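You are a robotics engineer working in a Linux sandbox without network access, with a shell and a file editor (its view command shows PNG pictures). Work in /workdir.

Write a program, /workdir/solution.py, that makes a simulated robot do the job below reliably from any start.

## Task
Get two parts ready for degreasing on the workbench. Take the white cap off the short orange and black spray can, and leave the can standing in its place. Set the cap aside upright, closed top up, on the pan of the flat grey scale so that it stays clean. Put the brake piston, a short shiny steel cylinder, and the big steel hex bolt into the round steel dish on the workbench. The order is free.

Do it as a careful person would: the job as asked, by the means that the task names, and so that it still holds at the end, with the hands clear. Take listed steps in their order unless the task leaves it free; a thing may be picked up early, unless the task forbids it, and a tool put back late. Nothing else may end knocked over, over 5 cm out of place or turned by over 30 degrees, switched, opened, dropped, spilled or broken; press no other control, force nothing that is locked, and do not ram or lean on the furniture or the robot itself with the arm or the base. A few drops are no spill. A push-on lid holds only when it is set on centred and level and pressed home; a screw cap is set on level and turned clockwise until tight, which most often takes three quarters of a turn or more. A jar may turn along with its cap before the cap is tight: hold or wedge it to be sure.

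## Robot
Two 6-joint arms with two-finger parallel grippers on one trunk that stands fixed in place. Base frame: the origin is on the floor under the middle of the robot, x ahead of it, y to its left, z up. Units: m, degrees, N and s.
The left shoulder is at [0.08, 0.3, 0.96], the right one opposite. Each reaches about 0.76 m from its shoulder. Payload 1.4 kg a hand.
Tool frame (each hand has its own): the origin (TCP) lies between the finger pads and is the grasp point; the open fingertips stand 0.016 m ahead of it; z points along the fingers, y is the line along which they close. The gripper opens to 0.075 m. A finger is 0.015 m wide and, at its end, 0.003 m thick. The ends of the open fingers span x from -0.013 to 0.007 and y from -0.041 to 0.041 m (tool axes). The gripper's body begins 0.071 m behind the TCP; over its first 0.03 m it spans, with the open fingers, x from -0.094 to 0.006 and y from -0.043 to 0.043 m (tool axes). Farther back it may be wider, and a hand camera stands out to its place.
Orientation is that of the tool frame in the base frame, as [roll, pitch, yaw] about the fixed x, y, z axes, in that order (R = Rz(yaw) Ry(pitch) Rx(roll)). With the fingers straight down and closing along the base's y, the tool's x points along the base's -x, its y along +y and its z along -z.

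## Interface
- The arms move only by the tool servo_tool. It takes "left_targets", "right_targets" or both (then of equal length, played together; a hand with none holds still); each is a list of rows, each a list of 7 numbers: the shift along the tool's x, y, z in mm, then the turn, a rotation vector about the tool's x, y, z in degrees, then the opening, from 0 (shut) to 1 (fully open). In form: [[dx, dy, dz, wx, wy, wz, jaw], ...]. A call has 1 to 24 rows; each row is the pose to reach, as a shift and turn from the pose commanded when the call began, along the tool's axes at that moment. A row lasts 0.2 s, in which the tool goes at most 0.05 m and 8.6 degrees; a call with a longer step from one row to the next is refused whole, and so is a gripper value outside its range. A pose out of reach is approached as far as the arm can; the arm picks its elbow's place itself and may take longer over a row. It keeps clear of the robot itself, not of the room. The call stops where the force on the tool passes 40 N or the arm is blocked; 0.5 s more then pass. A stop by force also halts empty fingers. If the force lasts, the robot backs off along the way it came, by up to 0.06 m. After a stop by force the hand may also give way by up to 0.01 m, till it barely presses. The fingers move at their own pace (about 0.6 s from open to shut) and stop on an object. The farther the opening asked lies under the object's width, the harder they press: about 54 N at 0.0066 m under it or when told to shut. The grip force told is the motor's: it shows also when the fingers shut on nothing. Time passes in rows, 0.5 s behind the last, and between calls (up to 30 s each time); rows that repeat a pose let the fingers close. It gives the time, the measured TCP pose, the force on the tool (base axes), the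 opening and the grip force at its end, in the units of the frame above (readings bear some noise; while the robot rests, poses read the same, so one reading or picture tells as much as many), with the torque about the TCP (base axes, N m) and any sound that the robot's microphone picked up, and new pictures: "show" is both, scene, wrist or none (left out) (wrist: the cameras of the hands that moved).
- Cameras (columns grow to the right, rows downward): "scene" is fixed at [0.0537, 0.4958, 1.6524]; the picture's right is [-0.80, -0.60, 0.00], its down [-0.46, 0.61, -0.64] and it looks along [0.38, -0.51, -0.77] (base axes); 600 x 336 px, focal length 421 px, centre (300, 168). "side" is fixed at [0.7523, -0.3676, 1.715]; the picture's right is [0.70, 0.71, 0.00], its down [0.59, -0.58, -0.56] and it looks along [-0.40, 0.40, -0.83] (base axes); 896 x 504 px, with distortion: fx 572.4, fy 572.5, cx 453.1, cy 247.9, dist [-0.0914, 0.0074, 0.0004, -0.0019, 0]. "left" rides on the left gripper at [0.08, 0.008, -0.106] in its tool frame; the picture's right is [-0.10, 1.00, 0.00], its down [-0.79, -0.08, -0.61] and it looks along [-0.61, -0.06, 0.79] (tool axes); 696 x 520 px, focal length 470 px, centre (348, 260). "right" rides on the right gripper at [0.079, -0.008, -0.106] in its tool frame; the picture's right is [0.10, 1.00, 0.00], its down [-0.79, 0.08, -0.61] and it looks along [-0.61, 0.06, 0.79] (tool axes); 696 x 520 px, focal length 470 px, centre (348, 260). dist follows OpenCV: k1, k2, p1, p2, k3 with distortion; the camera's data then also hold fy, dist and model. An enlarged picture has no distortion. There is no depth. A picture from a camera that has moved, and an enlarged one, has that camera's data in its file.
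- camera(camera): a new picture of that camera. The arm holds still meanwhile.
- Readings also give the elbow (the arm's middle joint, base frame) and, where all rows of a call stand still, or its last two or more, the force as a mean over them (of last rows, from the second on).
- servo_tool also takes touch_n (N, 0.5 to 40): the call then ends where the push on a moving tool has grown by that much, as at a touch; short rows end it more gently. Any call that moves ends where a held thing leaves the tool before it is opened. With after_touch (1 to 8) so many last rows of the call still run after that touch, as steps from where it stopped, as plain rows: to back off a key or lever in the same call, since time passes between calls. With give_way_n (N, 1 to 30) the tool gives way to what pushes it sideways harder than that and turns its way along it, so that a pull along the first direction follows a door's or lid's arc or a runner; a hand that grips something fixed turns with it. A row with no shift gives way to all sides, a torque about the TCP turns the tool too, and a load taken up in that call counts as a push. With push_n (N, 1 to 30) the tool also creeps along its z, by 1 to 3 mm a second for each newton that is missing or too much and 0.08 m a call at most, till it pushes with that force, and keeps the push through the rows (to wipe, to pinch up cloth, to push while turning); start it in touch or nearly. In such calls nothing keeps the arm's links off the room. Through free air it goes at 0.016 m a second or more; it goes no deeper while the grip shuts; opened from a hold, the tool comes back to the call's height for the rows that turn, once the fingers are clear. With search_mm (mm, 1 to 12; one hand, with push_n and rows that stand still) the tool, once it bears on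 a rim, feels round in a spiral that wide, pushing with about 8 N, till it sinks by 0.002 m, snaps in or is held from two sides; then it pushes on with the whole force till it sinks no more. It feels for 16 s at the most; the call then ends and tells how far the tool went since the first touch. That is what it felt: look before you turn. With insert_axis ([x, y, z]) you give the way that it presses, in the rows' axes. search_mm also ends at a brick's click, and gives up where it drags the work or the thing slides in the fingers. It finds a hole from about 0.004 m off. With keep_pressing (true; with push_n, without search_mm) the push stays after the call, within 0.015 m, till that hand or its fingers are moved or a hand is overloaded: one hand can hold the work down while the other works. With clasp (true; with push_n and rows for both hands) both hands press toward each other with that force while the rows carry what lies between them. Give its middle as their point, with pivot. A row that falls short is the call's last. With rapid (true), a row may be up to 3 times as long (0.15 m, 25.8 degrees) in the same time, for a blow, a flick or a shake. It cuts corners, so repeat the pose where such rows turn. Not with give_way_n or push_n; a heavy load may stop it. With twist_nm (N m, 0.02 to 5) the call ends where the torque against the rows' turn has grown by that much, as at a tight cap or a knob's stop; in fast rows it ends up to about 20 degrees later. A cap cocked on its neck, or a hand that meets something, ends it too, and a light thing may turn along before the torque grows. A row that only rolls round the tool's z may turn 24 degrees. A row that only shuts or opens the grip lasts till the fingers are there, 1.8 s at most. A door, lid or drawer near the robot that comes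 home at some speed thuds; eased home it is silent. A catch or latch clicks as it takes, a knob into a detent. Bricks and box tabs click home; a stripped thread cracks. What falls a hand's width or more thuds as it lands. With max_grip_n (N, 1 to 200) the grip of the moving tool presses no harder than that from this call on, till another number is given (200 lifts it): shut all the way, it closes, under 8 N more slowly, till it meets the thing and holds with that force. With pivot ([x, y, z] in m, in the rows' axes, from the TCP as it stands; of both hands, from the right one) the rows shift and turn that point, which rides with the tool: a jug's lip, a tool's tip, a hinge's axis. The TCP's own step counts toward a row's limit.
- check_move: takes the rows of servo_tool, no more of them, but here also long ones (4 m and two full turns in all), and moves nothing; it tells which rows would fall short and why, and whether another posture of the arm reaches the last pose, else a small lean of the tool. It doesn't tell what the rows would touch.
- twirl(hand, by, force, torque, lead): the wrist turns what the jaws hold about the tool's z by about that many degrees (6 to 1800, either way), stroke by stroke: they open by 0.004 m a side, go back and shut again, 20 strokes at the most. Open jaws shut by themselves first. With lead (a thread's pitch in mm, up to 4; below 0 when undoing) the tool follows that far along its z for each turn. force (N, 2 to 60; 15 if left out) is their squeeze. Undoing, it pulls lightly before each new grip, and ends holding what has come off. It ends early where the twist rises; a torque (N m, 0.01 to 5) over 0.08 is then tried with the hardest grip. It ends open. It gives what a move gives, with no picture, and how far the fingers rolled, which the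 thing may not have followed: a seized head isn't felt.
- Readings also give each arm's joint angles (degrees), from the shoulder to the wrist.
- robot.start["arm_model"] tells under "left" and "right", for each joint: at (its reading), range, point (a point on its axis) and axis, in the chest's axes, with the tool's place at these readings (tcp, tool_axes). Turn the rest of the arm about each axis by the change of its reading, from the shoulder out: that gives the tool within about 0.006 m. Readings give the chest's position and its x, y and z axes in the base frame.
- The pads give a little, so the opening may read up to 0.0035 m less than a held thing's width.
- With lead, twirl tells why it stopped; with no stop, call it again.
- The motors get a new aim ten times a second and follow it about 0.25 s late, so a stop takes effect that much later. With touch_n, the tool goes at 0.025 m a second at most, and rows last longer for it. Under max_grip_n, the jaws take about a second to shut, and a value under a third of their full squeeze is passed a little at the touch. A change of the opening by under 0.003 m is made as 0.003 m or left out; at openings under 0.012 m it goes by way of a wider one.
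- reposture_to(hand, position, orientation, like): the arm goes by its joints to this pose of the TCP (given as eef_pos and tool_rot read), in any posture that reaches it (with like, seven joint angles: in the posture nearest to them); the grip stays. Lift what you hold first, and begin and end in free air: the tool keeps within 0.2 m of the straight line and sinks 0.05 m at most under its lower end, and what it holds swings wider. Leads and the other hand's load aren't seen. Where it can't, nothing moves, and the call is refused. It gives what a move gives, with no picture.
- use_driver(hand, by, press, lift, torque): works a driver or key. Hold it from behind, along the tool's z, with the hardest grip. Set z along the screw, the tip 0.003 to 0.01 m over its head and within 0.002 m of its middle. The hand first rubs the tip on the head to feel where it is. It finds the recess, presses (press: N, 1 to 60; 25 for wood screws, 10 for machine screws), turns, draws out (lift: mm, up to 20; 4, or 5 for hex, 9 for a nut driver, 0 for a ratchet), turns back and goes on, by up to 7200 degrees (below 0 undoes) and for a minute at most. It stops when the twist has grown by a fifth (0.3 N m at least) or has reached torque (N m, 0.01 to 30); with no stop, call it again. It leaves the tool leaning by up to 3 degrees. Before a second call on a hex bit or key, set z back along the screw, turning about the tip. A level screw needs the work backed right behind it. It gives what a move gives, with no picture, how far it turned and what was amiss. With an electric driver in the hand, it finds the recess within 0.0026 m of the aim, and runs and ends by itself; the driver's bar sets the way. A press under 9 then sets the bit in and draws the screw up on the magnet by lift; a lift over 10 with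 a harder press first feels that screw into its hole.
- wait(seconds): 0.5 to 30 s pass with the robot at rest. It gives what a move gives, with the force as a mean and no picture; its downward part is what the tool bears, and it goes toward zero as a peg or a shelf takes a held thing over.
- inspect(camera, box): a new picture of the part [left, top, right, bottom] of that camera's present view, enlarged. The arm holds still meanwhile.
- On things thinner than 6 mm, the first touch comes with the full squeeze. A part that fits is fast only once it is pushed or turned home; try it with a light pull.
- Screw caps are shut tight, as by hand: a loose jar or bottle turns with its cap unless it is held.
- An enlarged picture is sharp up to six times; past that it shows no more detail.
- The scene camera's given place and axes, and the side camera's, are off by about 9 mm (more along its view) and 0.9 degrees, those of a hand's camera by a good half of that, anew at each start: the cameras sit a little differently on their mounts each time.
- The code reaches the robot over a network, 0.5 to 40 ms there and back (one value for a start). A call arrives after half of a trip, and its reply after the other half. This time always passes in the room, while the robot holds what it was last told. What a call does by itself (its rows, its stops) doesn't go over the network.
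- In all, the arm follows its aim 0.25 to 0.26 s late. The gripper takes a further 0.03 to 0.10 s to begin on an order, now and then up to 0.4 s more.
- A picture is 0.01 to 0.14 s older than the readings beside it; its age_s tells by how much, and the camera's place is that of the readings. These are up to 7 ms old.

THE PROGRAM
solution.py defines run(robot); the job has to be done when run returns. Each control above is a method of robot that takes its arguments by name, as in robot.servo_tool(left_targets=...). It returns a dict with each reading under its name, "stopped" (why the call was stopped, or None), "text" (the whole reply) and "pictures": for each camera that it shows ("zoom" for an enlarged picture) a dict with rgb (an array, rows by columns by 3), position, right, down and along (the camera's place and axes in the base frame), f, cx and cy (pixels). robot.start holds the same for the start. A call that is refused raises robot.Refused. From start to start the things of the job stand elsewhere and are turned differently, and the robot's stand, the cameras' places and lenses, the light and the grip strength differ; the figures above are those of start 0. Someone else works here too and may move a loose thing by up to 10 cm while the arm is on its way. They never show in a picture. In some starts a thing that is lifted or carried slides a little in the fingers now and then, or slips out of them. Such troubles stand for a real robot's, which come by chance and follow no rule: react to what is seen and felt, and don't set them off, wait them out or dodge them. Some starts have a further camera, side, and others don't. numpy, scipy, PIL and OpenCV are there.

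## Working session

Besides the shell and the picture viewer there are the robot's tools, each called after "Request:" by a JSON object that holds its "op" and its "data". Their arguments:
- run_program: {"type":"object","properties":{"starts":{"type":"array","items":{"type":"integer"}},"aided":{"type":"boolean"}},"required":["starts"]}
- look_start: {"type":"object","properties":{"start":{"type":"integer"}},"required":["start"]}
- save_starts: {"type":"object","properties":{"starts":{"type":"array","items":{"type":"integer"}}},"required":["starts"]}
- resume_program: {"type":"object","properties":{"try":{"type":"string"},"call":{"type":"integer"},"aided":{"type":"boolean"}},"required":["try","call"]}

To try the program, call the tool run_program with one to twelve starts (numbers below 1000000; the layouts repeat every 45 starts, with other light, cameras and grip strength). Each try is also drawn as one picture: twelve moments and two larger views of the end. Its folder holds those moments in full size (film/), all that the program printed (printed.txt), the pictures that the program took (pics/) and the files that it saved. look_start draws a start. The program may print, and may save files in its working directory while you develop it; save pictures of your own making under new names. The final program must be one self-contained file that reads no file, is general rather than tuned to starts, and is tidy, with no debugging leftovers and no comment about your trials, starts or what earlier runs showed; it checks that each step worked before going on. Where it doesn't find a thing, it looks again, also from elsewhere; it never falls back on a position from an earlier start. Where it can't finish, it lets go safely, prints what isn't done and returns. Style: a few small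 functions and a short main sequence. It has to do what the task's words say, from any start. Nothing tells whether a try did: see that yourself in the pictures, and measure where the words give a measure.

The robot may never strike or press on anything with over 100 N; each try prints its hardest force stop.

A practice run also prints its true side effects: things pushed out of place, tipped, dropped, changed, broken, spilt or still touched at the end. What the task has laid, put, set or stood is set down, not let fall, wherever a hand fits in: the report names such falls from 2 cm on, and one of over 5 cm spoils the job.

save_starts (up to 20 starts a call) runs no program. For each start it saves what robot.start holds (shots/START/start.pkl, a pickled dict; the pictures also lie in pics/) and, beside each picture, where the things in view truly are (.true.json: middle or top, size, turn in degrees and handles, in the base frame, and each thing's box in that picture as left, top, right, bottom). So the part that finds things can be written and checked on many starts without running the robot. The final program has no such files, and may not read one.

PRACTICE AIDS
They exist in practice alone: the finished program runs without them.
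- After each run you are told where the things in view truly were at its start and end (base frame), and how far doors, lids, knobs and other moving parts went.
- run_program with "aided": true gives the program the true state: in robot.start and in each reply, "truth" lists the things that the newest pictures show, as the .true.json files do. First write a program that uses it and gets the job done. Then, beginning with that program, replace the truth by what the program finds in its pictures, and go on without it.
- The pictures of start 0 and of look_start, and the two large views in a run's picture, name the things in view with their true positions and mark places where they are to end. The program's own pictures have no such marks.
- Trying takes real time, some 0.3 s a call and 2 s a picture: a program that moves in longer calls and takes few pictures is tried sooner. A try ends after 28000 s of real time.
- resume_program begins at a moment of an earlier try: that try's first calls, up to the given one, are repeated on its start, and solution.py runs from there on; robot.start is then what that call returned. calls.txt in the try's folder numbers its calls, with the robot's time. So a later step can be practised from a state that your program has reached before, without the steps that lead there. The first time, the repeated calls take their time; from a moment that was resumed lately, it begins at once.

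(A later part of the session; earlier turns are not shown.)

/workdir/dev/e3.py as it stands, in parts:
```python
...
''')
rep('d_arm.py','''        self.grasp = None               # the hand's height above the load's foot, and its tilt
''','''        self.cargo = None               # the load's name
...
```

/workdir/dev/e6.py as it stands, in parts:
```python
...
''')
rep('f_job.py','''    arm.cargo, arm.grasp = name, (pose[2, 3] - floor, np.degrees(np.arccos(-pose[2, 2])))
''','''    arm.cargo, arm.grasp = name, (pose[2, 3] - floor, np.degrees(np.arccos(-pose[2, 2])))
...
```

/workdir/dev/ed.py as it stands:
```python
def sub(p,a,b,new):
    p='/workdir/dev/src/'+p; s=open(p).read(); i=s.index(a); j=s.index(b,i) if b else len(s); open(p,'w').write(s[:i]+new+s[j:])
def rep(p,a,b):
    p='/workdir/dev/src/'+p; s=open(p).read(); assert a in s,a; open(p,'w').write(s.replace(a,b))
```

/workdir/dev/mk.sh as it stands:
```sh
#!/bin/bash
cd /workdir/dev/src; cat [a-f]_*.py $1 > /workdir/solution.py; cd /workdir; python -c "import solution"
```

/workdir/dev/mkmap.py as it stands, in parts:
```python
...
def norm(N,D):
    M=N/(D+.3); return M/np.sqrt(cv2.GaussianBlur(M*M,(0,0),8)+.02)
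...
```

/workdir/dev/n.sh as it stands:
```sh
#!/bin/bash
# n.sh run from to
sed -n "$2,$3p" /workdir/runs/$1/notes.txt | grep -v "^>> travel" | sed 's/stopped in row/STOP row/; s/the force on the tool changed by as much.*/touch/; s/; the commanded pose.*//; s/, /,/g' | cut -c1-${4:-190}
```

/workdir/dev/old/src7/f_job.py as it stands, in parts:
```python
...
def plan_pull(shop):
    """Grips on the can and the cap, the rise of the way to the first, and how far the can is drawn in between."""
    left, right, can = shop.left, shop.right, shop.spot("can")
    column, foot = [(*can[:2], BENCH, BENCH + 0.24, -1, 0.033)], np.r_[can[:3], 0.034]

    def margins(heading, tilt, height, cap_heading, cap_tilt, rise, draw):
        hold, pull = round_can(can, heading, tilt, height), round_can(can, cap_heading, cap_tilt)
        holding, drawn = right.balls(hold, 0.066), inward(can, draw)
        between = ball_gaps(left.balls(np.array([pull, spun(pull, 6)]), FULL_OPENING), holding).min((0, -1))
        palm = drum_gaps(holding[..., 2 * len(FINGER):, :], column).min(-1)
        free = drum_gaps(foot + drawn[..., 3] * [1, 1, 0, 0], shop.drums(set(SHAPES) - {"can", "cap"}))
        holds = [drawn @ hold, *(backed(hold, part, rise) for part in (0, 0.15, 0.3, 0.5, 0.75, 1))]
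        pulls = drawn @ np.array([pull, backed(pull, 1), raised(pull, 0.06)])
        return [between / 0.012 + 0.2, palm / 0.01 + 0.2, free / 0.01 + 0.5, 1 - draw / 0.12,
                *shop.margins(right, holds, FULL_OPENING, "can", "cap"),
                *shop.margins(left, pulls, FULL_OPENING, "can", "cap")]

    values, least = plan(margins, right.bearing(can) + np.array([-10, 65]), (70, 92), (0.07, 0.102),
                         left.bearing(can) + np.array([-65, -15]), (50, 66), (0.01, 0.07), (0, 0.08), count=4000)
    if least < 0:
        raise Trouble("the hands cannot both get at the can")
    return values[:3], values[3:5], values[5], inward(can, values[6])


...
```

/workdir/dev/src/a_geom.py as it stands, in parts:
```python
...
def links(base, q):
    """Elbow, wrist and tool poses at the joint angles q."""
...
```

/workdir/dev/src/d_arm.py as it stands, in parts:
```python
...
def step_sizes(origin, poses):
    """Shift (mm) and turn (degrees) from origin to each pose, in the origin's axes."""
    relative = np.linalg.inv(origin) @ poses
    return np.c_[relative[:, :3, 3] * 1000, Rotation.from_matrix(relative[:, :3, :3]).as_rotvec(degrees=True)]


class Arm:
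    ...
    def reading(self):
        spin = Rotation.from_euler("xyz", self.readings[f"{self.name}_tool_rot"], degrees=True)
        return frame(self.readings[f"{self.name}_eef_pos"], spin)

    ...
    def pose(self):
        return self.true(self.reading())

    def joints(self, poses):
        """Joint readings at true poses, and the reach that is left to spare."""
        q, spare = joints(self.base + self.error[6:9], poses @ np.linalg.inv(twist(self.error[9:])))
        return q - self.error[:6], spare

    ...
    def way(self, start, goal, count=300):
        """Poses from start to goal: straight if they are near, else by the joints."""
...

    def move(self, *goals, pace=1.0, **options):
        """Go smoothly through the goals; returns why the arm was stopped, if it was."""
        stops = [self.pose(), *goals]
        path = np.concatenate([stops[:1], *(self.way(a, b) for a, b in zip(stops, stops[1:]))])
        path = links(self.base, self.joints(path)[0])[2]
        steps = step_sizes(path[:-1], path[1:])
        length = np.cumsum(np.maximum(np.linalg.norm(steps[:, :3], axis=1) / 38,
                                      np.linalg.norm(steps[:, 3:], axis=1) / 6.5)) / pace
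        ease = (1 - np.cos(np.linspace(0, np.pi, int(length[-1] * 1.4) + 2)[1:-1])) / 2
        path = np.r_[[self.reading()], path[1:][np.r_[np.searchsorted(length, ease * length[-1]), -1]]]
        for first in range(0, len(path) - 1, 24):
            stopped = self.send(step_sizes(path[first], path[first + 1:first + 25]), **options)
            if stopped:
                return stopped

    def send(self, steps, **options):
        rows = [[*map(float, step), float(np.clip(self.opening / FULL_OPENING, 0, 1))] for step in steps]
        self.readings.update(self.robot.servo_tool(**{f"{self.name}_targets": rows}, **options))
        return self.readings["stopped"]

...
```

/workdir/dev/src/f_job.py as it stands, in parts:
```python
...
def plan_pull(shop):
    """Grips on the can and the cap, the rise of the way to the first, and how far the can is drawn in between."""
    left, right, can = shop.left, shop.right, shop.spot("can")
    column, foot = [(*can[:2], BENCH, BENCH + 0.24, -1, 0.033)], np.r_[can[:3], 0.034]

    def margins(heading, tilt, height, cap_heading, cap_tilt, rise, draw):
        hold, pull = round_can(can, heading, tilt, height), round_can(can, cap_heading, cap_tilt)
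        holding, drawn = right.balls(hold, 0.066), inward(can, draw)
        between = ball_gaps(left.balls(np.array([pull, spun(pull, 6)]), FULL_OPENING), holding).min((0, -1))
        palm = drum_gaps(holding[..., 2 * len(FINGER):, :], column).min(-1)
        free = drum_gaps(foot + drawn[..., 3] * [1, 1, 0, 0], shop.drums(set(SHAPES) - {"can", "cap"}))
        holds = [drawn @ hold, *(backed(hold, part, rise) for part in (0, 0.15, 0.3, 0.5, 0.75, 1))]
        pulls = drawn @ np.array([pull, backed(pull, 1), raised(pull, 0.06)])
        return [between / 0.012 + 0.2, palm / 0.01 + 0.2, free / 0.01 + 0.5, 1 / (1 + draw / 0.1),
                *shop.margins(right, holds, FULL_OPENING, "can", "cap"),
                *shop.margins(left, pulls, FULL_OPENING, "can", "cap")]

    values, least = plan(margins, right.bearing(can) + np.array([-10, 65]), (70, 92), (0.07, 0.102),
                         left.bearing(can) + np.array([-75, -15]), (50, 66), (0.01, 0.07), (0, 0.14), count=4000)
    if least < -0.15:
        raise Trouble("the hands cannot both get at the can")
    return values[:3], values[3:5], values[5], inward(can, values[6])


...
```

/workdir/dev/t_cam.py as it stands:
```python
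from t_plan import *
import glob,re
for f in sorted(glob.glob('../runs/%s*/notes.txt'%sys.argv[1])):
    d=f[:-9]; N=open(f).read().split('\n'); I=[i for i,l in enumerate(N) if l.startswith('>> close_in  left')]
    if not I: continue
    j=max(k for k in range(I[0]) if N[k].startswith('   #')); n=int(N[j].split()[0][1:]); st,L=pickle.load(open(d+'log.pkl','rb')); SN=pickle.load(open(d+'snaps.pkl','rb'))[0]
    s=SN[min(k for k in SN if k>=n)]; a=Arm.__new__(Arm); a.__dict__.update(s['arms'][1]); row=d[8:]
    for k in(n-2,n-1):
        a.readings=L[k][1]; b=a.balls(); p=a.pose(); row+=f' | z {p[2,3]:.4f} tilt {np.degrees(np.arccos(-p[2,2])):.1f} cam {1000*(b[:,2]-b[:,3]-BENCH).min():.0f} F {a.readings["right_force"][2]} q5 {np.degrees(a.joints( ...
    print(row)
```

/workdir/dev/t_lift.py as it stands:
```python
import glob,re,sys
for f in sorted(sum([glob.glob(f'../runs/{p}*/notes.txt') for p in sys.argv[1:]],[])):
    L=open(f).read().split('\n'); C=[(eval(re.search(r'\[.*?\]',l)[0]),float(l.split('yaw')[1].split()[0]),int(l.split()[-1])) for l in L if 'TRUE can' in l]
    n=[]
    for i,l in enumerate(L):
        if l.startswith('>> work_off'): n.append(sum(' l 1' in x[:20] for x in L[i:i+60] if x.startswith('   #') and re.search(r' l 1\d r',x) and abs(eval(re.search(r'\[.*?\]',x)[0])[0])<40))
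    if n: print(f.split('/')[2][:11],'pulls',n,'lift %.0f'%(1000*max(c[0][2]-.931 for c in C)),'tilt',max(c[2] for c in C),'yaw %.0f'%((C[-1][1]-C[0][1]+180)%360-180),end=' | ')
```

```bash
cd /workdir/dev; python - <<'E'
from ed import *
rep('f_job.py','1 / (1 + draw / 0.1),','1 - draw / 0.12,')
rep('f_job.py','(0.01, 0.07), (0, 0.14), count=4000)','(0.01, 0.07), (0, 0.08), count=4000)')
rep('f_job.py','np.array([-75, -15])','np.array([-65, -15])')
sub('d_arm.py','    def move(self','    def send(','''    def move(self, *goals, pace=1.0):
        """Go smoothly through the goals, and let a stretched arm stop swaying; returns why it was stopped, if it was."""
        stops = [self.pose(), *goals]
        q = self.joints(np.concatenate([stops[:1], *(self.way(a, b) for a, b in zip(stops, stops[1:]))]))[0]
        path, elbow = links(self.base, q)[2], np.degrees(q[:, 2])
        steps = np.linalg.norm(step_sizes(path[:-1], path[1:]).reshape(-1, 2, 3), axis=2)
        length = np.cumsum(np.max(np.c_[steps, abs(np.diff(elbow))] / [38, 6.5, 12], 1)) / pace
        ease = (1 - np.cos(np.linspace(0, np.pi, int(length[-1] * 1.4) + 2)[1:-1])) / 2
        path = np.r_[[self.reading()], path[1:][np.r_[np.searchsorted(length, ease * length[-1]), -1]]]
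        for first in range(0, len(path) - 1, 24):
            stopped = self.send(step_sizes(path[first], path[first + 1:first + 25]))
            if stopped:
                return stopped
        if elbow[-1] < 40:
            self.readings.update(self.robot.wait(seconds=2))

''')
E
grep -n "\.move(" src/[a-f]*.py | grep -v pace; ./mk.sh z_dev.py
```

```text
src/f_job.py:360:        arm.move(raised(arm.pose(), 0.05))
src/f_job.py:361:        arm.move(aim(arm.pose()[:3, 3] + [0, 0, 0.04], 0, 15), arm.polar(*PARK))
```

Request:
{"op": "run_program", "data": {"starts": [107,152,197,113,114,115], "aided": true}}

```text
start 107: the program ran to its end; ended at 459 s after 285 calls; force stops 0; side effects: none; picture: runs/047_start107/film.png
truly, at the start (base frame, m): small capped brake cleaner can middle [0.693, 0.114, 0.931], turned -78.0 degrees; lid middle [0.693, 0.114, 1.003], turned -78.0 degrees; scale pan top [0.62, 0.3, 0.883], turned -90.0 degrees; brake piston middle [0.555, 0.123, 0.865], turned -112.0 degrees; steel parts dish middle [0.528, -0.219, 0.871], turned 175.0 degrees; M10 hex bolt middle [0.721, -0.027, 0.858], turned -35.0 degrees; scale tare key middle [0.52, 0.247, 0.879], slid to -0.0 (shut 0.0, open 0.002); parts scale middle [0.595, 0.3, 0.866], turned -90.0 degrees; brake cleaner can middle [0.77, 0.315, 0.996], turned -90.0 degrees; copper paste tin middle [0.775, 0.21, 0.863], turned -90.0 degrees; sponge middle [0.78, -0.255, 0.866]; left workbench drawer middle [0.775, 0.339, 0.724], slid to 0.0 (shut 0.0, open 0.685); brake disc middle [0.82, -0.42, 0.852], turned -90.0 degrees
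truly, at the end (base frame, m): small capped brake cleaner can middle [0.692, 0.114, 0.931], turned -77.0 degrees; lid middle [0.617, 0.307, 0.906], turned -64.0 degrees; scale pan top [0.62, 0.3, 0.883], turned -90.0 degrees; brake piston middle [0.544, -0.229, 0.879], turned -174.0 degrees; steel parts dish middle [0.528, -0.219, 0.871], turned 175.0 degrees; M10 hex bolt middle [0.507, -0.214, 0.872], turned 28.0 degrees; scale tare key middle [0.52, 0.247, 0.879], slid to -0.0 (shut 0.0, open 0.002); parts scale middle [0.595, 0.3, 0.866], turned -90.0 degrees
truly, parts that move: scale tare key slides from 0 (shut) to 2 (open) mm: -0 at the start, -0 to -0 on the way, -0 at the end; left workbench drawer slides from 0 (shut) to 685 (open) mm: 0 at the start, 0 to 0 on the way, 0 at the end; bench can spray button slides from 0 (shut) to 3 (open) mm: -0 at the start, -0 to -0 on the way, -0 at the end; middle workbench drawer slides from 0 (shut) to 685 (open) mm: 0 at the start, 0 to 0 on the way, 0 at the end; right workbench drawer slides from 0 (shut) to 685 (open) mm: 0 at the start, 0 to 0 on the way, 0 at the end; bronze bush slides from 0 (shut) to 26 (open) mm: 0 at the start, 0 to 0 on the way, 0 at the end

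start 152: the program ran to its end; ended at 392 s after 255 calls; force stops 0; side effects: none; picture: runs/047_start152/film.png
truly, at the start (base frame, m): small capped brake cleaner can middle [0.693, 0.114, 0.931], turned -78.0 degrees; lid middle [0.693, 0.114, 1.003], turned -78.0 degrees; scale pan top [0.62, 0.3, 0.883], turned -90.0 degrees; brake piston middle [0.555, 0.123, 0.865], turned -112.0 degrees; steel parts dish middle [0.528, -0.219, 0.871], turned 175.0 degrees; M10 hex bolt middle [0.721, -0.027, 0.858], turned -35.0 degrees; scale tare key middle [0.52, 0.247, 0.879], slid to -0.0 (shut 0.0, open 0.002); parts scale middle [0.595, 0.3, 0.866], turned -90.0 degrees; brake cleaner can middle [0.77, 0.315, 0.996], turned -90.0 degrees; copper paste tin middle [0.775, 0.21, 0.863], turned -90.0 degrees; sponge middle [0.78, -0.255, 0.866]; left workbench drawer middle [0.775, 0.339, 0.724], slid to 0.0 (shut 0.0, open 0.685); brake disc middle [0.82, -0.42, 0.852], turned -90.0 degrees
truly, at the end (base frame, m): small capped brake cleaner can middle [0.69, 0.114, 0.931], turned -78.0 degrees; lid middle [0.611, 0.303, 0.906], turned -64.0 degrees; scale pan top [0.62, 0.3, 0.883], turned -90.0 degrees; brake piston middle [0.543, -0.227, 0.879], turned 170.0 degrees; steel parts dish middle [0.528, -0.219, 0.871], turned 175.0 degrees; M10 hex bolt middle [0.506, -0.2, 0.871], turned 68.0 degrees; scale tare key middle [0.52, 0.247, 0.879], slid to -0.0 (shut 0.0, open 0.002); parts scale middle [0.595, 0.3, 0.866], turned -90.0 degrees
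truly, parts that move: scale tare key slides from 0 (shut) to 2 (open) mm: -0 at the start, -0 to -0 on the way, -0 at the end; left workbench drawer slides from 0 (shut) to 685 (open) mm: 0 at the start, 0 to 0 on the way, 0 at the end; bench can spray button slides from 0 (shut) to 3 (open) mm: -0 at the start, -0 to -0 on the way, -0 at the end; middle workbench drawer slides from 0 (shut) to 685 (open) mm: 0 at the start, 0 to 0 on the way, 0 at the end; right workbench drawer slides from 0 (shut) to 685 (open) mm: 0 at the start, 0 to 0 on the way, 0 at the end

start 197: the program ran to its end; ended at 366 s after 255 calls; force stops 0; side effects: none; picture: runs/047_start197/film.png
truly, at the start (base frame, m): small capped brake cleaner can middle [0.693, 0.114, 0.931], turned -78.0 degrees; lid middle [0.693, 0.114, 1.003], turned -78.0 degrees; scale pan top [0.62, 0.3, 0.883], turned -90.0 degrees; brake piston middle [0.555, 0.123, 0.865], turned -112.0 degrees; steel parts dish middle [0.528, -0.219, 0.871], turned 175.0 degrees; M10 hex bolt middle [0.721, -0.027, 0.858], turned -35.0 degrees; scale tare key middle [0.52, 0.247, 0.879], slid to -0.0 (shut 0.0, open 0.002); parts scale middle [0.595, 0.3, 0.866], turned -90.0 degrees; brake cleaner can middle [0.77, 0.315, 0.996], turned -90.0 degrees; copper paste tin middle [0.775, 0.21, 0.863], turned -90.0 degrees; sponge middle [0.78, -0.255, 0.866]; left workbench drawer middle [0.775, 0.339, 0.724], slid to 0.0 (shut 0.0, open 0.685); brake disc middle [0.82, -0.42, 0.852], turned -90.0 degrees
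truly, at the end (base frame, m): small capped brake cleaner can middle [0.688, 0.113, 0.931], turned -78.0 degrees; lid middle [0.625, 0.301, 0.906], turned -67.0 degrees; scale pan top [0.62, 0.3, 0.883], turned -90.0 degrees; brake piston middle [0.551, -0.203, 0.879], turned -122.0 degrees; steel parts dish middle [0.528, -0.219, 0.871], turned 175.0 degrees; M10 hex bolt middle [0.519, -0.233, 0.871], turned -8.0 degrees; scale tare key middle [0.52, 0.247, 0.879], slid to -0.0 (shut 0.0, open 0.002); parts scale middle [0.595, 0.3, 0.866], turned -90.0 degrees
truly, parts that move: scale tare key slides from 0 (shut) to 2 (open) mm: -0 at the start, -0 to -0 on the way, -0 at the end; left workbench drawer slides from 0 (shut) to 685 (open) mm: 0 at the start, 0 to 0 on the way, 0 at the end; bench can spray button slides from 0 (shut) to 3 (open) mm: -0 at the start, -0 to -0 on the way, -0 at the end; middle workbench drawer slides from 0 (shut) to 685 (open) mm: 0 at the start, 0 to 0 on the way, 0 at the end; right workbench drawer slides from 0 (shut) to 685 (open) mm: 0 at the start, 0 to 0 on the way, 0 at the end

start 113: the program ran to its end; ended at 321 s after 237 calls; force stops 0; side effects: none; picture: runs/047_start113/film.png
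truly, at the start (base frame, m): small capped brake cleaner can middle [0.559, 0.097, 0.931], turned 122.0 degrees; lid middle [0.559, 0.097, 1.003], turned 122.0 degrees; scale pan top [0.67, 0.25, 0.883], turned -90.0 degrees; brake piston middle [0.532, -0.137, 0.865], turned -114.0 degrees; steel parts dish middle [0.705, -0.218, 0.871], turned -3.0 degrees; M10 hex bolt middle [0.689, -0.082, 0.858], turned 107.0 degrees; scale tare key middle [0.57, 0.197, 0.879], slid to -0.0 (shut 0.0, open 0.002); parts scale middle [0.645, 0.25, 0.866], turned -90.0 degrees; sponge middle [0.83, -0.305, 0.866]; brake cleaner can middle [0.82, 0.265, 0.996], turned -90.0 degrees; copper paste tin middle [0.825, 0.16, 0.863], turned -90.0 degrees
truly, at the end (base frame, m): small capped brake cleaner can middle [0.558, 0.098, 0.931], turned 122.0 degrees; lid middle [0.669, 0.246, 0.906], turned 150.0 degrees; scale pan top [0.67, 0.25, 0.883], turned -90.0 degrees; brake piston middle [0.676, -0.221, 0.879], turned -106.0 degrees; steel parts dish middle [0.705, -0.218, 0.871], turned -3.0 degrees; M10 hex bolt middle [0.703, -0.219, 0.872], turned 96.0 degrees; scale tare key middle [0.57, 0.197, 0.879], slid to -0.0 (shut 0.0, open 0.002)
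truly, parts that move: scale tare key slides from 0 (shut) to 2 (open) mm: -0 at the start, -0 to -0 on the way, -0 at the end; middle workbench drawer slides from 0 (shut) to 685 (open) mm: 0 at the start, 0 to 0 on the way, 0 at the end; bench can spray button slides from 0 (shut) to 3 (open) mm: -0 at the start, -0 to -0 on the way, -0 at the end; left workbench drawer slides from 0 (shut) to 685 (open) mm: 0 at the start, 0 to 0 on the way, 0 at the end; bronze bush slides from 0 (shut) to 26 (open) mm: 0 at the start, 0 to 0 on the way, 0 at the end

start 114: the simulator could not run this start; take another

start 115: the program ran to its end; ended at 231 s after 203 calls; force stops 0; side effects: none; picture: runs/047_start115/film.png
truly, at the start (base frame, m): small capped brake cleaner can middle [0.54, 0.056, 0.931], turned -109.0 degrees; lid middle [0.54, 0.056, 1.003], turned -109.0 degrees; scale pan top [0.47, 0.25, 0.883], turned -90.0 degrees; brake piston middle [0.357, 0.046, 0.865], turned -124.0 degrees; steel parts dish middle [0.457, -0.29, 0.871], turned -152.0 degrees; M10 hex bolt middle [0.5, -0.111, 0.858], turned 59.0 degrees; scale tare key middle [0.37, 0.197, 0.879], slid to -0.0 (shut 0.0, open 0.002); parts scale middle [0.445, 0.25, 0.866], turned -90.0 degrees; sponge middle [0.63, -0.305, 0.866]; brake cleaner can middle [0.62, 0.265, 0.996], turned -90.0 degrees; copper paste tin middle [0.625, 0.16, 0.863], turned -90.0 degrees; left workbench drawer middle [0.625, 0.289, 0.724], slid to 0.0 (shut 0.0, open 0.685); middle workbench drawer middle [0.625, -0.15, 0.724], slid to 0.0 (shut 0.0, open 0.685); brake disc middle [0.67, -0.47, 0.852], turned -90.0 degrees; bench can spray button middle [0.62, 0.265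, 1.153], slid to -0.0 (shut 0.0, open 0.003); wire brush middle [0.725, -0.21, 0.87], turned -90.0 degrees
truly, at the end (base frame, m): small capped brake cleaner can middle [0.543, 0.053, 0.931], turned -109.0 degrees; lid middle [0.471, 0.246, 0.906], turned -89.0 degrees; scale pan top [0.47, 0.25, 0.883], turned -90.0 degrees; brake piston middle [0.427, -0.28, 0.879], turned 171.0 degrees; steel parts dish middle [0.457, -0.29, 0.871], turned -152.0 degrees; M10 hex bolt middle [0.474, -0.3, 0.872], turned 36.0 degrees; scale tare key middle [0.37, 0.197, 0.879], slid to -0.0 (shut 0.0, open 0.002); parts scale middle [0.445, 0.25, 0.866], turned -90.0 degrees; brake cleaner can middle [0.62, 0.265, 0.996], turned -90.0 degrees; bench can spray button middle [0.62, 0.265, 1.153], slid to -0.0 (shut 0.0, open 0.003); sponge middle [0.63, -0.305, 0.866]
truly, parts that move: scale tare key slides from 0 (shut) to 2 (open) mm: -0 at the start, -0 to -0 on the way, -0 at the end; left workbench drawer slides from 0 (shut) to 685 (open) mm: 0 at the start, 0 to 0 on the way, 0 at the end; middle workbench drawer slides from 0 (shut) to 685 (open) mm: 0 at the start, 0 to 0 on the way, 0 at the end; bench can spray button slides from 0 (shut) to 3 (open) mm: -0 at the start, -0 to -0 on the way, -0 at the end; bronze bush slides from 0 (shut) to 26 (open) mm: 0 at the start, 0 to 0 on the way, 0 at the end
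```

```bash
cd /workdir/dev; python sm.py 047; python t_lift.py 047; python t_cam.py 047; n=$(grep -n ">> fetch  cap" ../runs/047_start152/notes.txt | cut -d: -f1); ./n.sh 047_start152 $((n+4)) $((n+112)) 130 | grep -v "TRUE cap"
```

```text
047_start107 || S ca.64 ta.62 sc.66 di.80 sp.71 ti.85 caC.58 caP.17 ca.25 pi.84 bo.34 PEER peer0.6 PEER peer0.6 l.54 | PISTON pick0.5 l.75 deli1.0 l.65 | BOLT pick-1.2 drag0.3 DRAG l.60 pick-1.1 drag0.4 DRAG l.61 l.58 pick0.6 l.38 deli0.6 l.26 | CAP pull-0.0 deli1.0 || S ca.62 ta.59 sc.61 di.82 sp.63 ti.82 caC.17 caP.71 piD.67 boD.39 #285
047_start113 || S ca.74 ta.67 sc.75 di.75 sp.72 ti.71 caC.66 pi.64 To.47 bo.45 | PISTON pick0.8 l.59 deli0.7 l.94 | BOLT pick0.1 drag0.3 DRAG l.61 l.61 pick0.3 l.54 deli0.4 l.20 | CAP pull0.8 deli1.0 l.47 || S ca.74 ta.62 sc.73 di.74 sp.73 ti.75 caC.26 caP.65 piD.88 boD.39 #237
047_start115 || S ca.69 ta.61 sc.74 di.78 sp.79 ti.89 caC.68 pi.78 bo.46 | PISTON pick0.9 l.72 deli1.0 l.85 | BOLT pick0.9 l.45 deli1.0 l.21 | CAP pull0.8 deli1.0 l.58 || S ca.67 ta.63 sc.68 di.80 sp.81 ti.89 caC.22 caP.82 piD.80 boD.42 #203
047_start152 || S ca.64 ta.59 sc.69 di.74 sp.71 ti.86 caC.59 caP.16 ca.27 pi.71 bo.41 | PISTON pick0.5 l.60 deli1.0 deli1.0 l.65 | BOLT pick-0.9 drag0.5 DRAG l.58 l.54 pick0.4 l.32 deli0.9 deli0.6 l.13 LOOK:boD.32 | CAP pull0.1 deli1.0 l.52 || S ca.66 ta.59 sc.68 di.69 sp.71 ti.84 caC.20 caP.73 piD.89 boD.37 #255
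047_start197 || S ca.65 ta.72 sc.80 di.79 sp.66 ti.85 caC.68 pi.74 bo.47 | PISTON pick0.5 l.69 deli1.0 l.69 | BOLT pick-0.9 drag0.6 DRAG l.59 l.62 pick0.4 l.39 deli0.8 l.44 | CAP pull0.1 deli1.0 l.51 || S ca.67 ta.72 sc.67 di.78 sp.54 ti.85 caC.27 caP.71 piD.90 boD.37 #255
047_start10 pulls [2] lift 92 tilt 5 yaw 1 | 047_start11 pulls [2] lift 10 tilt 2 yaw 0 | 047_start11 pulls [3] lift 4 tilt 4 yaw 0 | 047_start15 pulls [3] lift 6 tilt 3 yaw 0 | 047_start19 pulls [2] lift 7 tilt 3 yaw 0 | 047_start107/ | z 0.9708 tilt 92.9 cam 14 F -1.8 q5 -9 | z 0.9644 tilt 92.1 cam 9 F -2.1 q5 -8
047_start113/ | z 0.9412 tilt 79.6 cam 13 F 4.8 q5 -62 | z 0.9407 tilt 79.6 cam 12 F 6.8 q5 -62
047_start115/ | z 0.9424 tilt 79.0 cam 16 F 6.8 q5 -66 | z 0.9413 tilt 79.1 cam 14 F 9.1 q5 -66
047_start152/ | z 0.9508 tilt 89.7 cam 0 F 9.3 q5 -5 | z 0.9522 tilt 90.6 cam 0 F 12.0 q5 -5
047_start197/ | z 0.9498 tilt 89.2 cam 1 F 9.7 q5 -6 | z 0.9500 tilt 89.4 cam 0 F 13.7 q5 -6
refine (dish (0.6335 [0.526,-0.2341,0.85,0.0]) moved [-1.7,-0.8,0.0,0.0] sight 0.975) [136 0.0s]
refine (scale (0.6861 [0.6181,0.2907,0.85,-0.0072]) moved [-0.2,-1.0,0.0,-13.6] sight 1.0) [137 0.0s]
plan (plan_pull [39.0183,88.5847,0.102,-69.6821,66.0,0.0618,0.08] [0.27,3.1,8.21,0.33,0.2,0.13,4.25,0.33]) [137 9.4s]
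   #138 231.2 r 2 r [0.0,0.0,0.0,0.0,0.0,0.0,1.0]  -> (0.2177 -0.3085 1.0341) F (1.4 0.0 0.0) w 0.0749  
>> close_in  right [39.0183,88.5847,0.102] 0.0618
   #139 236.3 r 23 r [-303.1,448.7,166.4,-36.8,-40.7,-35.3,1.0]  -> (0.6411 0.0602 1.0034) F (0.2 0.5 1.0) w 0.0749  
refine (? (0.7086 [0.6979,0.1086,0.8531,0.0]) moved [5.8,5.7,3.1,0.0] sight 0.8833) [141 0.1s]
   #142 240.7 r 6 r [3.3,2.3,43.6,-0.4,-6.5,-0.6,1.0]  -> (0.6701 0.0851 0.9814) F (-5.1 -3.8 1.0) w 0.0749  
refine (? (0.7327 [0.6921,0.1021,0.8483,0.0]) moved [-5.9,-6.6,-4.9,0.0] sight 0.8833) [144 0.1s]
   #145 244.8 r 5 r [22.0,-2.2,24.8,-0.2,-6.1,0.4,1.0]  -> (0.6845 0.0968 0.9559) F (4.0 2.2 1.6) w 0.0749  
   #147 248.1 r 1 r [1.6,-1.1,-0.0,0.0,0.1,-0.1,1.0]  -> (0.6847 0.0976 0.9567) F (-7.1 -4.8 0.7) w 0.0749  
refine (? (0.7825 [0.6914,0.1002,0.8471,0.0]) moved [-0.8,-1.9,-1.2,0.0] sight 0.9833) [149 0.1s]
   #150 252.2 r 5 r [17.4,-2.7,24.2,0.1,-5.1,-0.1,1.0]  -> (0.7029 0.1088 0.9392) F (0.5 1.0 2.4) w 0.0749  
refine (? (0.7363 [0.6938,0.1014,0.85,0.0]) moved [2.3,1.2,2.8,0.0] sight 0.9667) [152 0.1s]
   #153 255.8 r 2 r [-3.2,-0.5,2.4,0.0,-0.1,0.2,1.0]  -> (0.705 0.1102 0.937) F (5.4 2.5 1.1) w 0.0749  
   #155 259.4 r 2 r [0.0,0.0,0.0,0.0,0.0,0.0,0.0] {'max_grip_n': 200} -> (0.705 0.1105 0.9366) F (0.6 -0.4 0.8) w 0.065  
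   #156 264.6 r 23 r [7.9,40.8,-67.6,0.0,0.0,-0.2,0.0]  -> (0.634 0.0951 0.9367) F (8.2 3.0 0.6) w 0.065  
      TRUE can [0.627,0.099,0.932] yaw -79.0 tilt 1
   #157 265.5 r 2 r [1.9,8.1,-3.0,-0.4,0.6,0.6,0.0]  -> (0.6288 0.097 0.9357) F (4.5 0.4 0.6) w 0.065  
      TRUE can [0.622,0.101,0.931] yaw -79.0 tilt 1
>> hold_down right
   #158 266.4 r 2 r [13.0,-0.3,1.2,0.0,-0.0,-0.0,0.0]  -> (0.6286 0.0971 0.9356) F (4.4 1.1 4.9) w 0.065  
   #159 267.3 r 2 r [12.9,-0.5,1.3,-0.1,0.1,-0.0,0.0]  -> (0.6285 0.0972 0.9354) F (-2.4 -4.3 9.3) w 0.065  
   #160 268.2 r 2 r [12.7,-0.6,1.2,-0.1,0.2,0.0,0.0]  -> (0.6282 0.0983 0.9367) F (-4.1 -4.0 12.0) w 0.065  
      TRUE can [0.621,0.101,0.934] yaw -79.0 tilt 2
>> close_in  left [-69.6821,66.0]
   #161 272.8 l 20 r [-307.1,-220.7,134.5,56.4,-37.1,58.1,1.0]  -> (0.5846 0.1691 1.0538) F (0.9 0.6 1.8) w 0.075  
refine (? (0.6276 [0.6211,0.0817,0.8541,0.0]) moved [8.1,-9.4,4.0,0.0] sight 0.7667) [162 0.1s]
   #163 274.4 l 5 r [-6.6,2.4,37.6,1.0,-0.5,-0.1,1.0]  -> (0.5976 0.1348 1.0445) F (-11.9 0.1 -4.1) w 0.075  
   #164 275.1 l 1 r [-0.7,3.5,0.1,-0.8,0.3,-0.1,1.0]  -> (0.6033 0.1348 1.0469) F (6.4 1.1 1.8) w 0.075  
   #165 275.9 l 1 r [2.0,-2.0,-0.9,-0.1,0.2,-0.2,1.0]  -> (0.6019 0.1353 1.0383) F (3.4 0.5 0.0) w 0.075  
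   #166 276.6 l 1 r [-6.2,-0.4,-3.3,-0.4,-0.2,0.6,1.0]  -> (0.6023 0.1356 1.0388) F (-3.5 -0.7 -2.8) w 0.075  
   #167 277.3 l 1 r [-5.8,-0.9,-3.0,0.0,-0.5,0.5,1.0]  -> (0.6014 0.1354 1.0456) F (8.2 1.1 1.9) w 0.075  
refine (? (0.5329 [0.6208,0.0815,0.856,0.0]) moved [-0.3,-0.3,1.9,0.0] sight 0.7667) [168 0.1s]
   #169 278.6 l 3 r [-1.4,-1.5,23.7,0.4,-0.3,0.0,1.0]  -> (0.6039 0.1151 1.0515) F (2.0 0.6 1.1) w 0.075  
   #170 279.5 l 2 r [12.1,2.8,7.6,0.1,0.6,-1.1,1.0]  -> (0.6087 0.1143 1.036) F (-2.4 0.7 0.2) w 0.075  
refine (? (0.4495 [0.6196,0.088,0.8524,0.0]) moved [-1.2,6.5,-3.7,0.0] sight 0.7667) [171 0.1s]
   #172 280.7 l 3 r [4.5,0.2,15.9,-0.1,-0.3,0.3,1.0]  -> (0.6142 0.1026 1.0299) F (-1.9 0.8 0.9) w 0.075  
   #173 281.5 l 1 r [3.8,-0.6,1.6,-0.1,0.3,-0.3,1.0]  -> (0.6146 0.1027 1.0245) F (0.8 0.8 2.0) w 0.075  
refine (? (0.4477 [0.6225,0.0798,0.8565,0.0]) moved [2.8,-8.2,4.0,0.0] sight 0.8333) [174 0.1s]
   #175 282.5 l 2 r [-8.5,-0.5,6.0,-0.1,0.2,-0.3,1.0]  -> (0.6171 0.094 1.0281) F (-10.1 1.7 -1.4) w 0.075  
   #176 283.9 l 2 r [0.0,0.0,0.0,0.0,0.0,0.0,0.0] {'max_grip_n': 45} -> (0.6172 0.094 1.0286) F (-2.5 1.0 -0.7) w 0.0641  
>> work_off 
   #177 286.6 l 11 r [-24.9,1.2,-10.5,-10.9,-0.1,-5.0,0.0]  -> (0.6184 0.0933 1.0326) F (5.6 1.3 -1.6) w 0.0641  
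   #178 290.3 l 16 r [-21.1,1.5,-8.8,10.8,0.1,5.3,0.0]  -> (0.6169 0.0908 1.077) F (-9.8 0.4 -3.6) w 0.0641  (heard: pop)
      TRUE can [0.62,0.104,0.936] yaw -79.0 tilt 2
   #180 294.5 l 6 r [-9.5,3.7,-47.0,0.3,-0.2,-0.3,0.0]  -> (0.6055 0.1279 1.0976) F (-4.9 -0.3 -3.5) w 0.0641  
>> deliver  cap
refine (dish (0.5802 [0.5294,-0.2286,0.85,0.0]) moved [3.3,5.5,0.0,0.0] sight 0.45) [183 0.0s]
refine (scale (0.6898 [0.6181,0.291,0.85,0.0024]) moved [0.0,0.3,0.0,9.5] sight 1.0) [184 0.0s]
plan (deliver [-53.336,0.0,0.0] [1.0,1.26,1.0]) [184 2.3s]
minimise (travel [0.0042,0.0011,0.0081,0.0]) [184 2.0s]
   #185 304.1 l 10 r [182.5,62.1,-99.6,-14.2,0.9,-5.5,0.0]  -> (0.6144 0.3059 0.9699) F (6.3 2.2 1.4) w 0.0641  
   #188 305.3 l 2 r [22.7,-3.1,9.4,-0.3,-0.3,0.7,0.0]  -> (0.6136 0.3053 0.9484) F (6.0 1.9 1.3) w 0.0641  
>> set_down left
   #190 306.5 l 3 r [18.6,-2.3,7.5,0.2,0.1,-0.3,0.0]  -> (0.612 0.3053 0.9353) F (1.4 1.2 2.2) w 0.0641  
   #191 307.4 l 2 r [6.3,-0.2,3.2,0.4,0.4,-0.9,0.0]  -> (0.6112 0.3051 0.9273) F (-6.3 -2.2 1.2) w 0.0641  
   #192 308.5 l 2 r [0.0,0.0,0.0,0.0,0.0,0.0,1.0]  -> (0.6111 0.3046 0.9267) F (-5.4 -2.2 -0.4) w 0.075  
   #193 310.6 l 8 r [-55.2,3.6,-23.2,0.0,-0.0,-0.0,1.0]  -> (0.6122 0.3042 0.9713) F (-0.4 0.0 -2.1) w 0.075  
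   #194 311.6 l 2 r [-13.7,-0.0,-7.0,-0.6,-0.6,1.3,1.0]  -> (0.6109 0.3044 0.9867) F (-1.3 -1.5 -2.4) w 0.075  
refine (cap (0.5206 [0.6152,0.2898,0.883,0.0]) moved [-2.9,-1.2,0.0,0.0] sight 0.55) [196 0.0s]
>> put_back right
   #197 312.5 r 1 r [-10.0,0.3,-0.5,0.0,-0.0,-0.0,0.0]  -> (0.6276 0.1008 0.9391) F (-3.9 -3.8 6.6) w 0.065  
   #198 313.3 r 1 r [-9.5,0.3,-0.6,-0.1,-0.0,0.0,0.0]  -> (0.6278 0.1009 0.9388) F (-1.6 -3.7 3.0) w 0.065  
   #199 314.0 r 1 r [-9.8,0.4,-0.9,-0.0,-0.3,-0.0,0.0]  -> (0.6278 0.1009 0.9386) F (2.7 -0.7 0.7) w 0.065  
   #200 314.7 r 1 r [-10.0,0.4,-0.9,-0.0,-0.6,-0.0,0.0]  -> (0.6273 0.1007 0.9381) F (6.4 2.0 -0.4) w 0.065  
      TRUE can [0.62,0.105,0.934] yaw -79.0 tilt 1
   #201 315.4 r 1 r [-10.5,0.3,-0.5,-0.0,-1.0,-0.1,0.0]  -> (0.6268 0.1002 0.9378) F (5.5 2.4 -1.9) w 0.065  
   #202 316.1 r 1 r [-10.8,0.4,0.1,-0.0,-1.3,-0.2,0.0]  -> (0.6249 0.0998 0.937) F (6.1 3.1 -5.4) w 0.065  
      TRUE can [0.617,0.104,0.931] yaw -79.0 tilt 0
   #203 316.9 r 1 r [-11.8,-0.5,1.6,-0.0,-2.1,-0.2,0.0]  -> (0.6249 0.1 0.937) F (4.7 3.0 -4.1) w 0.065  
   #204 322.2 r 24 r [-16.5,-42.0,67.5,0.2,0.3,-0.2,0.0]  -> (0.696 0.1163 0.9401) F (-1.3 0.2 -1.0) w 0.065  
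      TRUE can [0.681,0.121,0.932] yaw -78.0 tilt 3
   #206 325.8 r 3 r [-7.8,-9.8,2.1,0.6,-2.5,-0.6,0.0]  -> (0.7044 0.1103 0.9455) F (2.2 1.8 -1.5) w 0.065  
      TRUE can [0.688,0.115,0.937] yaw -79.0 tilt 2
   #208 329.3 r 2 r [5.7,-0.3,1.2,-0.2,-1.0,-0.5,0.0]  -> (0.7058 0.1107 0.9414) F (-6.6 -3.4 -1.1) w 0.065  
      TRUE can [0.69,0.115,0.934] yaw -79.0 tilt 1
>> back_out right 0.0618
   #210 332.9 r 2 r [0.0,0.0,0.0,0.0,0.0,0.0,1.0]  -> (0.709 0.1122 0.9571) F (-3.3 -1.2 -1.2) w 0.075  
      TRUE can [0.69,0.114,0.931] yaw -78.0 tilt 0
   #211 334.4 r 5 r [9.5,0.7,-10.9,0.5,5.6,0.6,1.0]  -> (0.7002 0.1055 0.9395) F (-6.6 -4.1 -3.0) w 0.075  
   #213 338.1 r 3 r [-6.8,1.2,-9.6,0.2,3.2,0.3,1.0]  -> (0.6949 0.1014 0.9605) F (1.1 1.0 -2.2) w 0.075  
   #215 341.7 r 3 r [1.6,0.8,-8.4,-0.0,2.4,0.0,1.0]  -> (0.689 0.0974 0.9649) F (8.3 5.2 -0.5) w 0.075  
   #217 345.3 r 3 r [-2.9,0.4,-13.4,-0.0,3.2,0.1,1.0]  -> (0.6774 0.0898 0.9663) F (3.1 2.1 -1.8) w 0.075  
   #219 350.3 r 9 r [-28.4,1.2,-48.6,0.2,9.2,0.0,1.0]  -> (0.6455 0.065 1.0048) F (8.1 5.4 -0.8) w 0.075  
   #221 353.7 l 2 r [0.0,0.0,0.0,0.0,0.0,0.0,1.0]  -> (0.6114 0.3051 0.9907) F (-0.2 -0.3 -1.2) w 0.075  
   #222 354.6 r 2 r [0.0,0.0,0.0,0.0,0.0,0.0,1.0]  -> (0.6455 0.0649 1.0054) F (3.5 2.5 0.5) w 0.075  
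>> survey 
   #223 358.6 l 17 r [35.5,-293.2,-268.9,-46.5,36.6,-45.9,1.0]  -> (0.2185 0.3432 1.0477) F (1.0 0.5 1.9) w 0.075  
   #224 363.7 r 23 r [190.6,-24.0,-536.5,36.9,42.6,35.5,1.0]  -> (0.2162 -0.31 1.0367) F (1.4 1.5 1.3) w 0.075  
   #234 365.9 l 7 r [-45.8,-153.6,57.6,6.4,18.5,13.2,1.0]  -> (0.3083 0.2043 1.0161) F (-2.4 3.3 -3.1) w 0.075  
```

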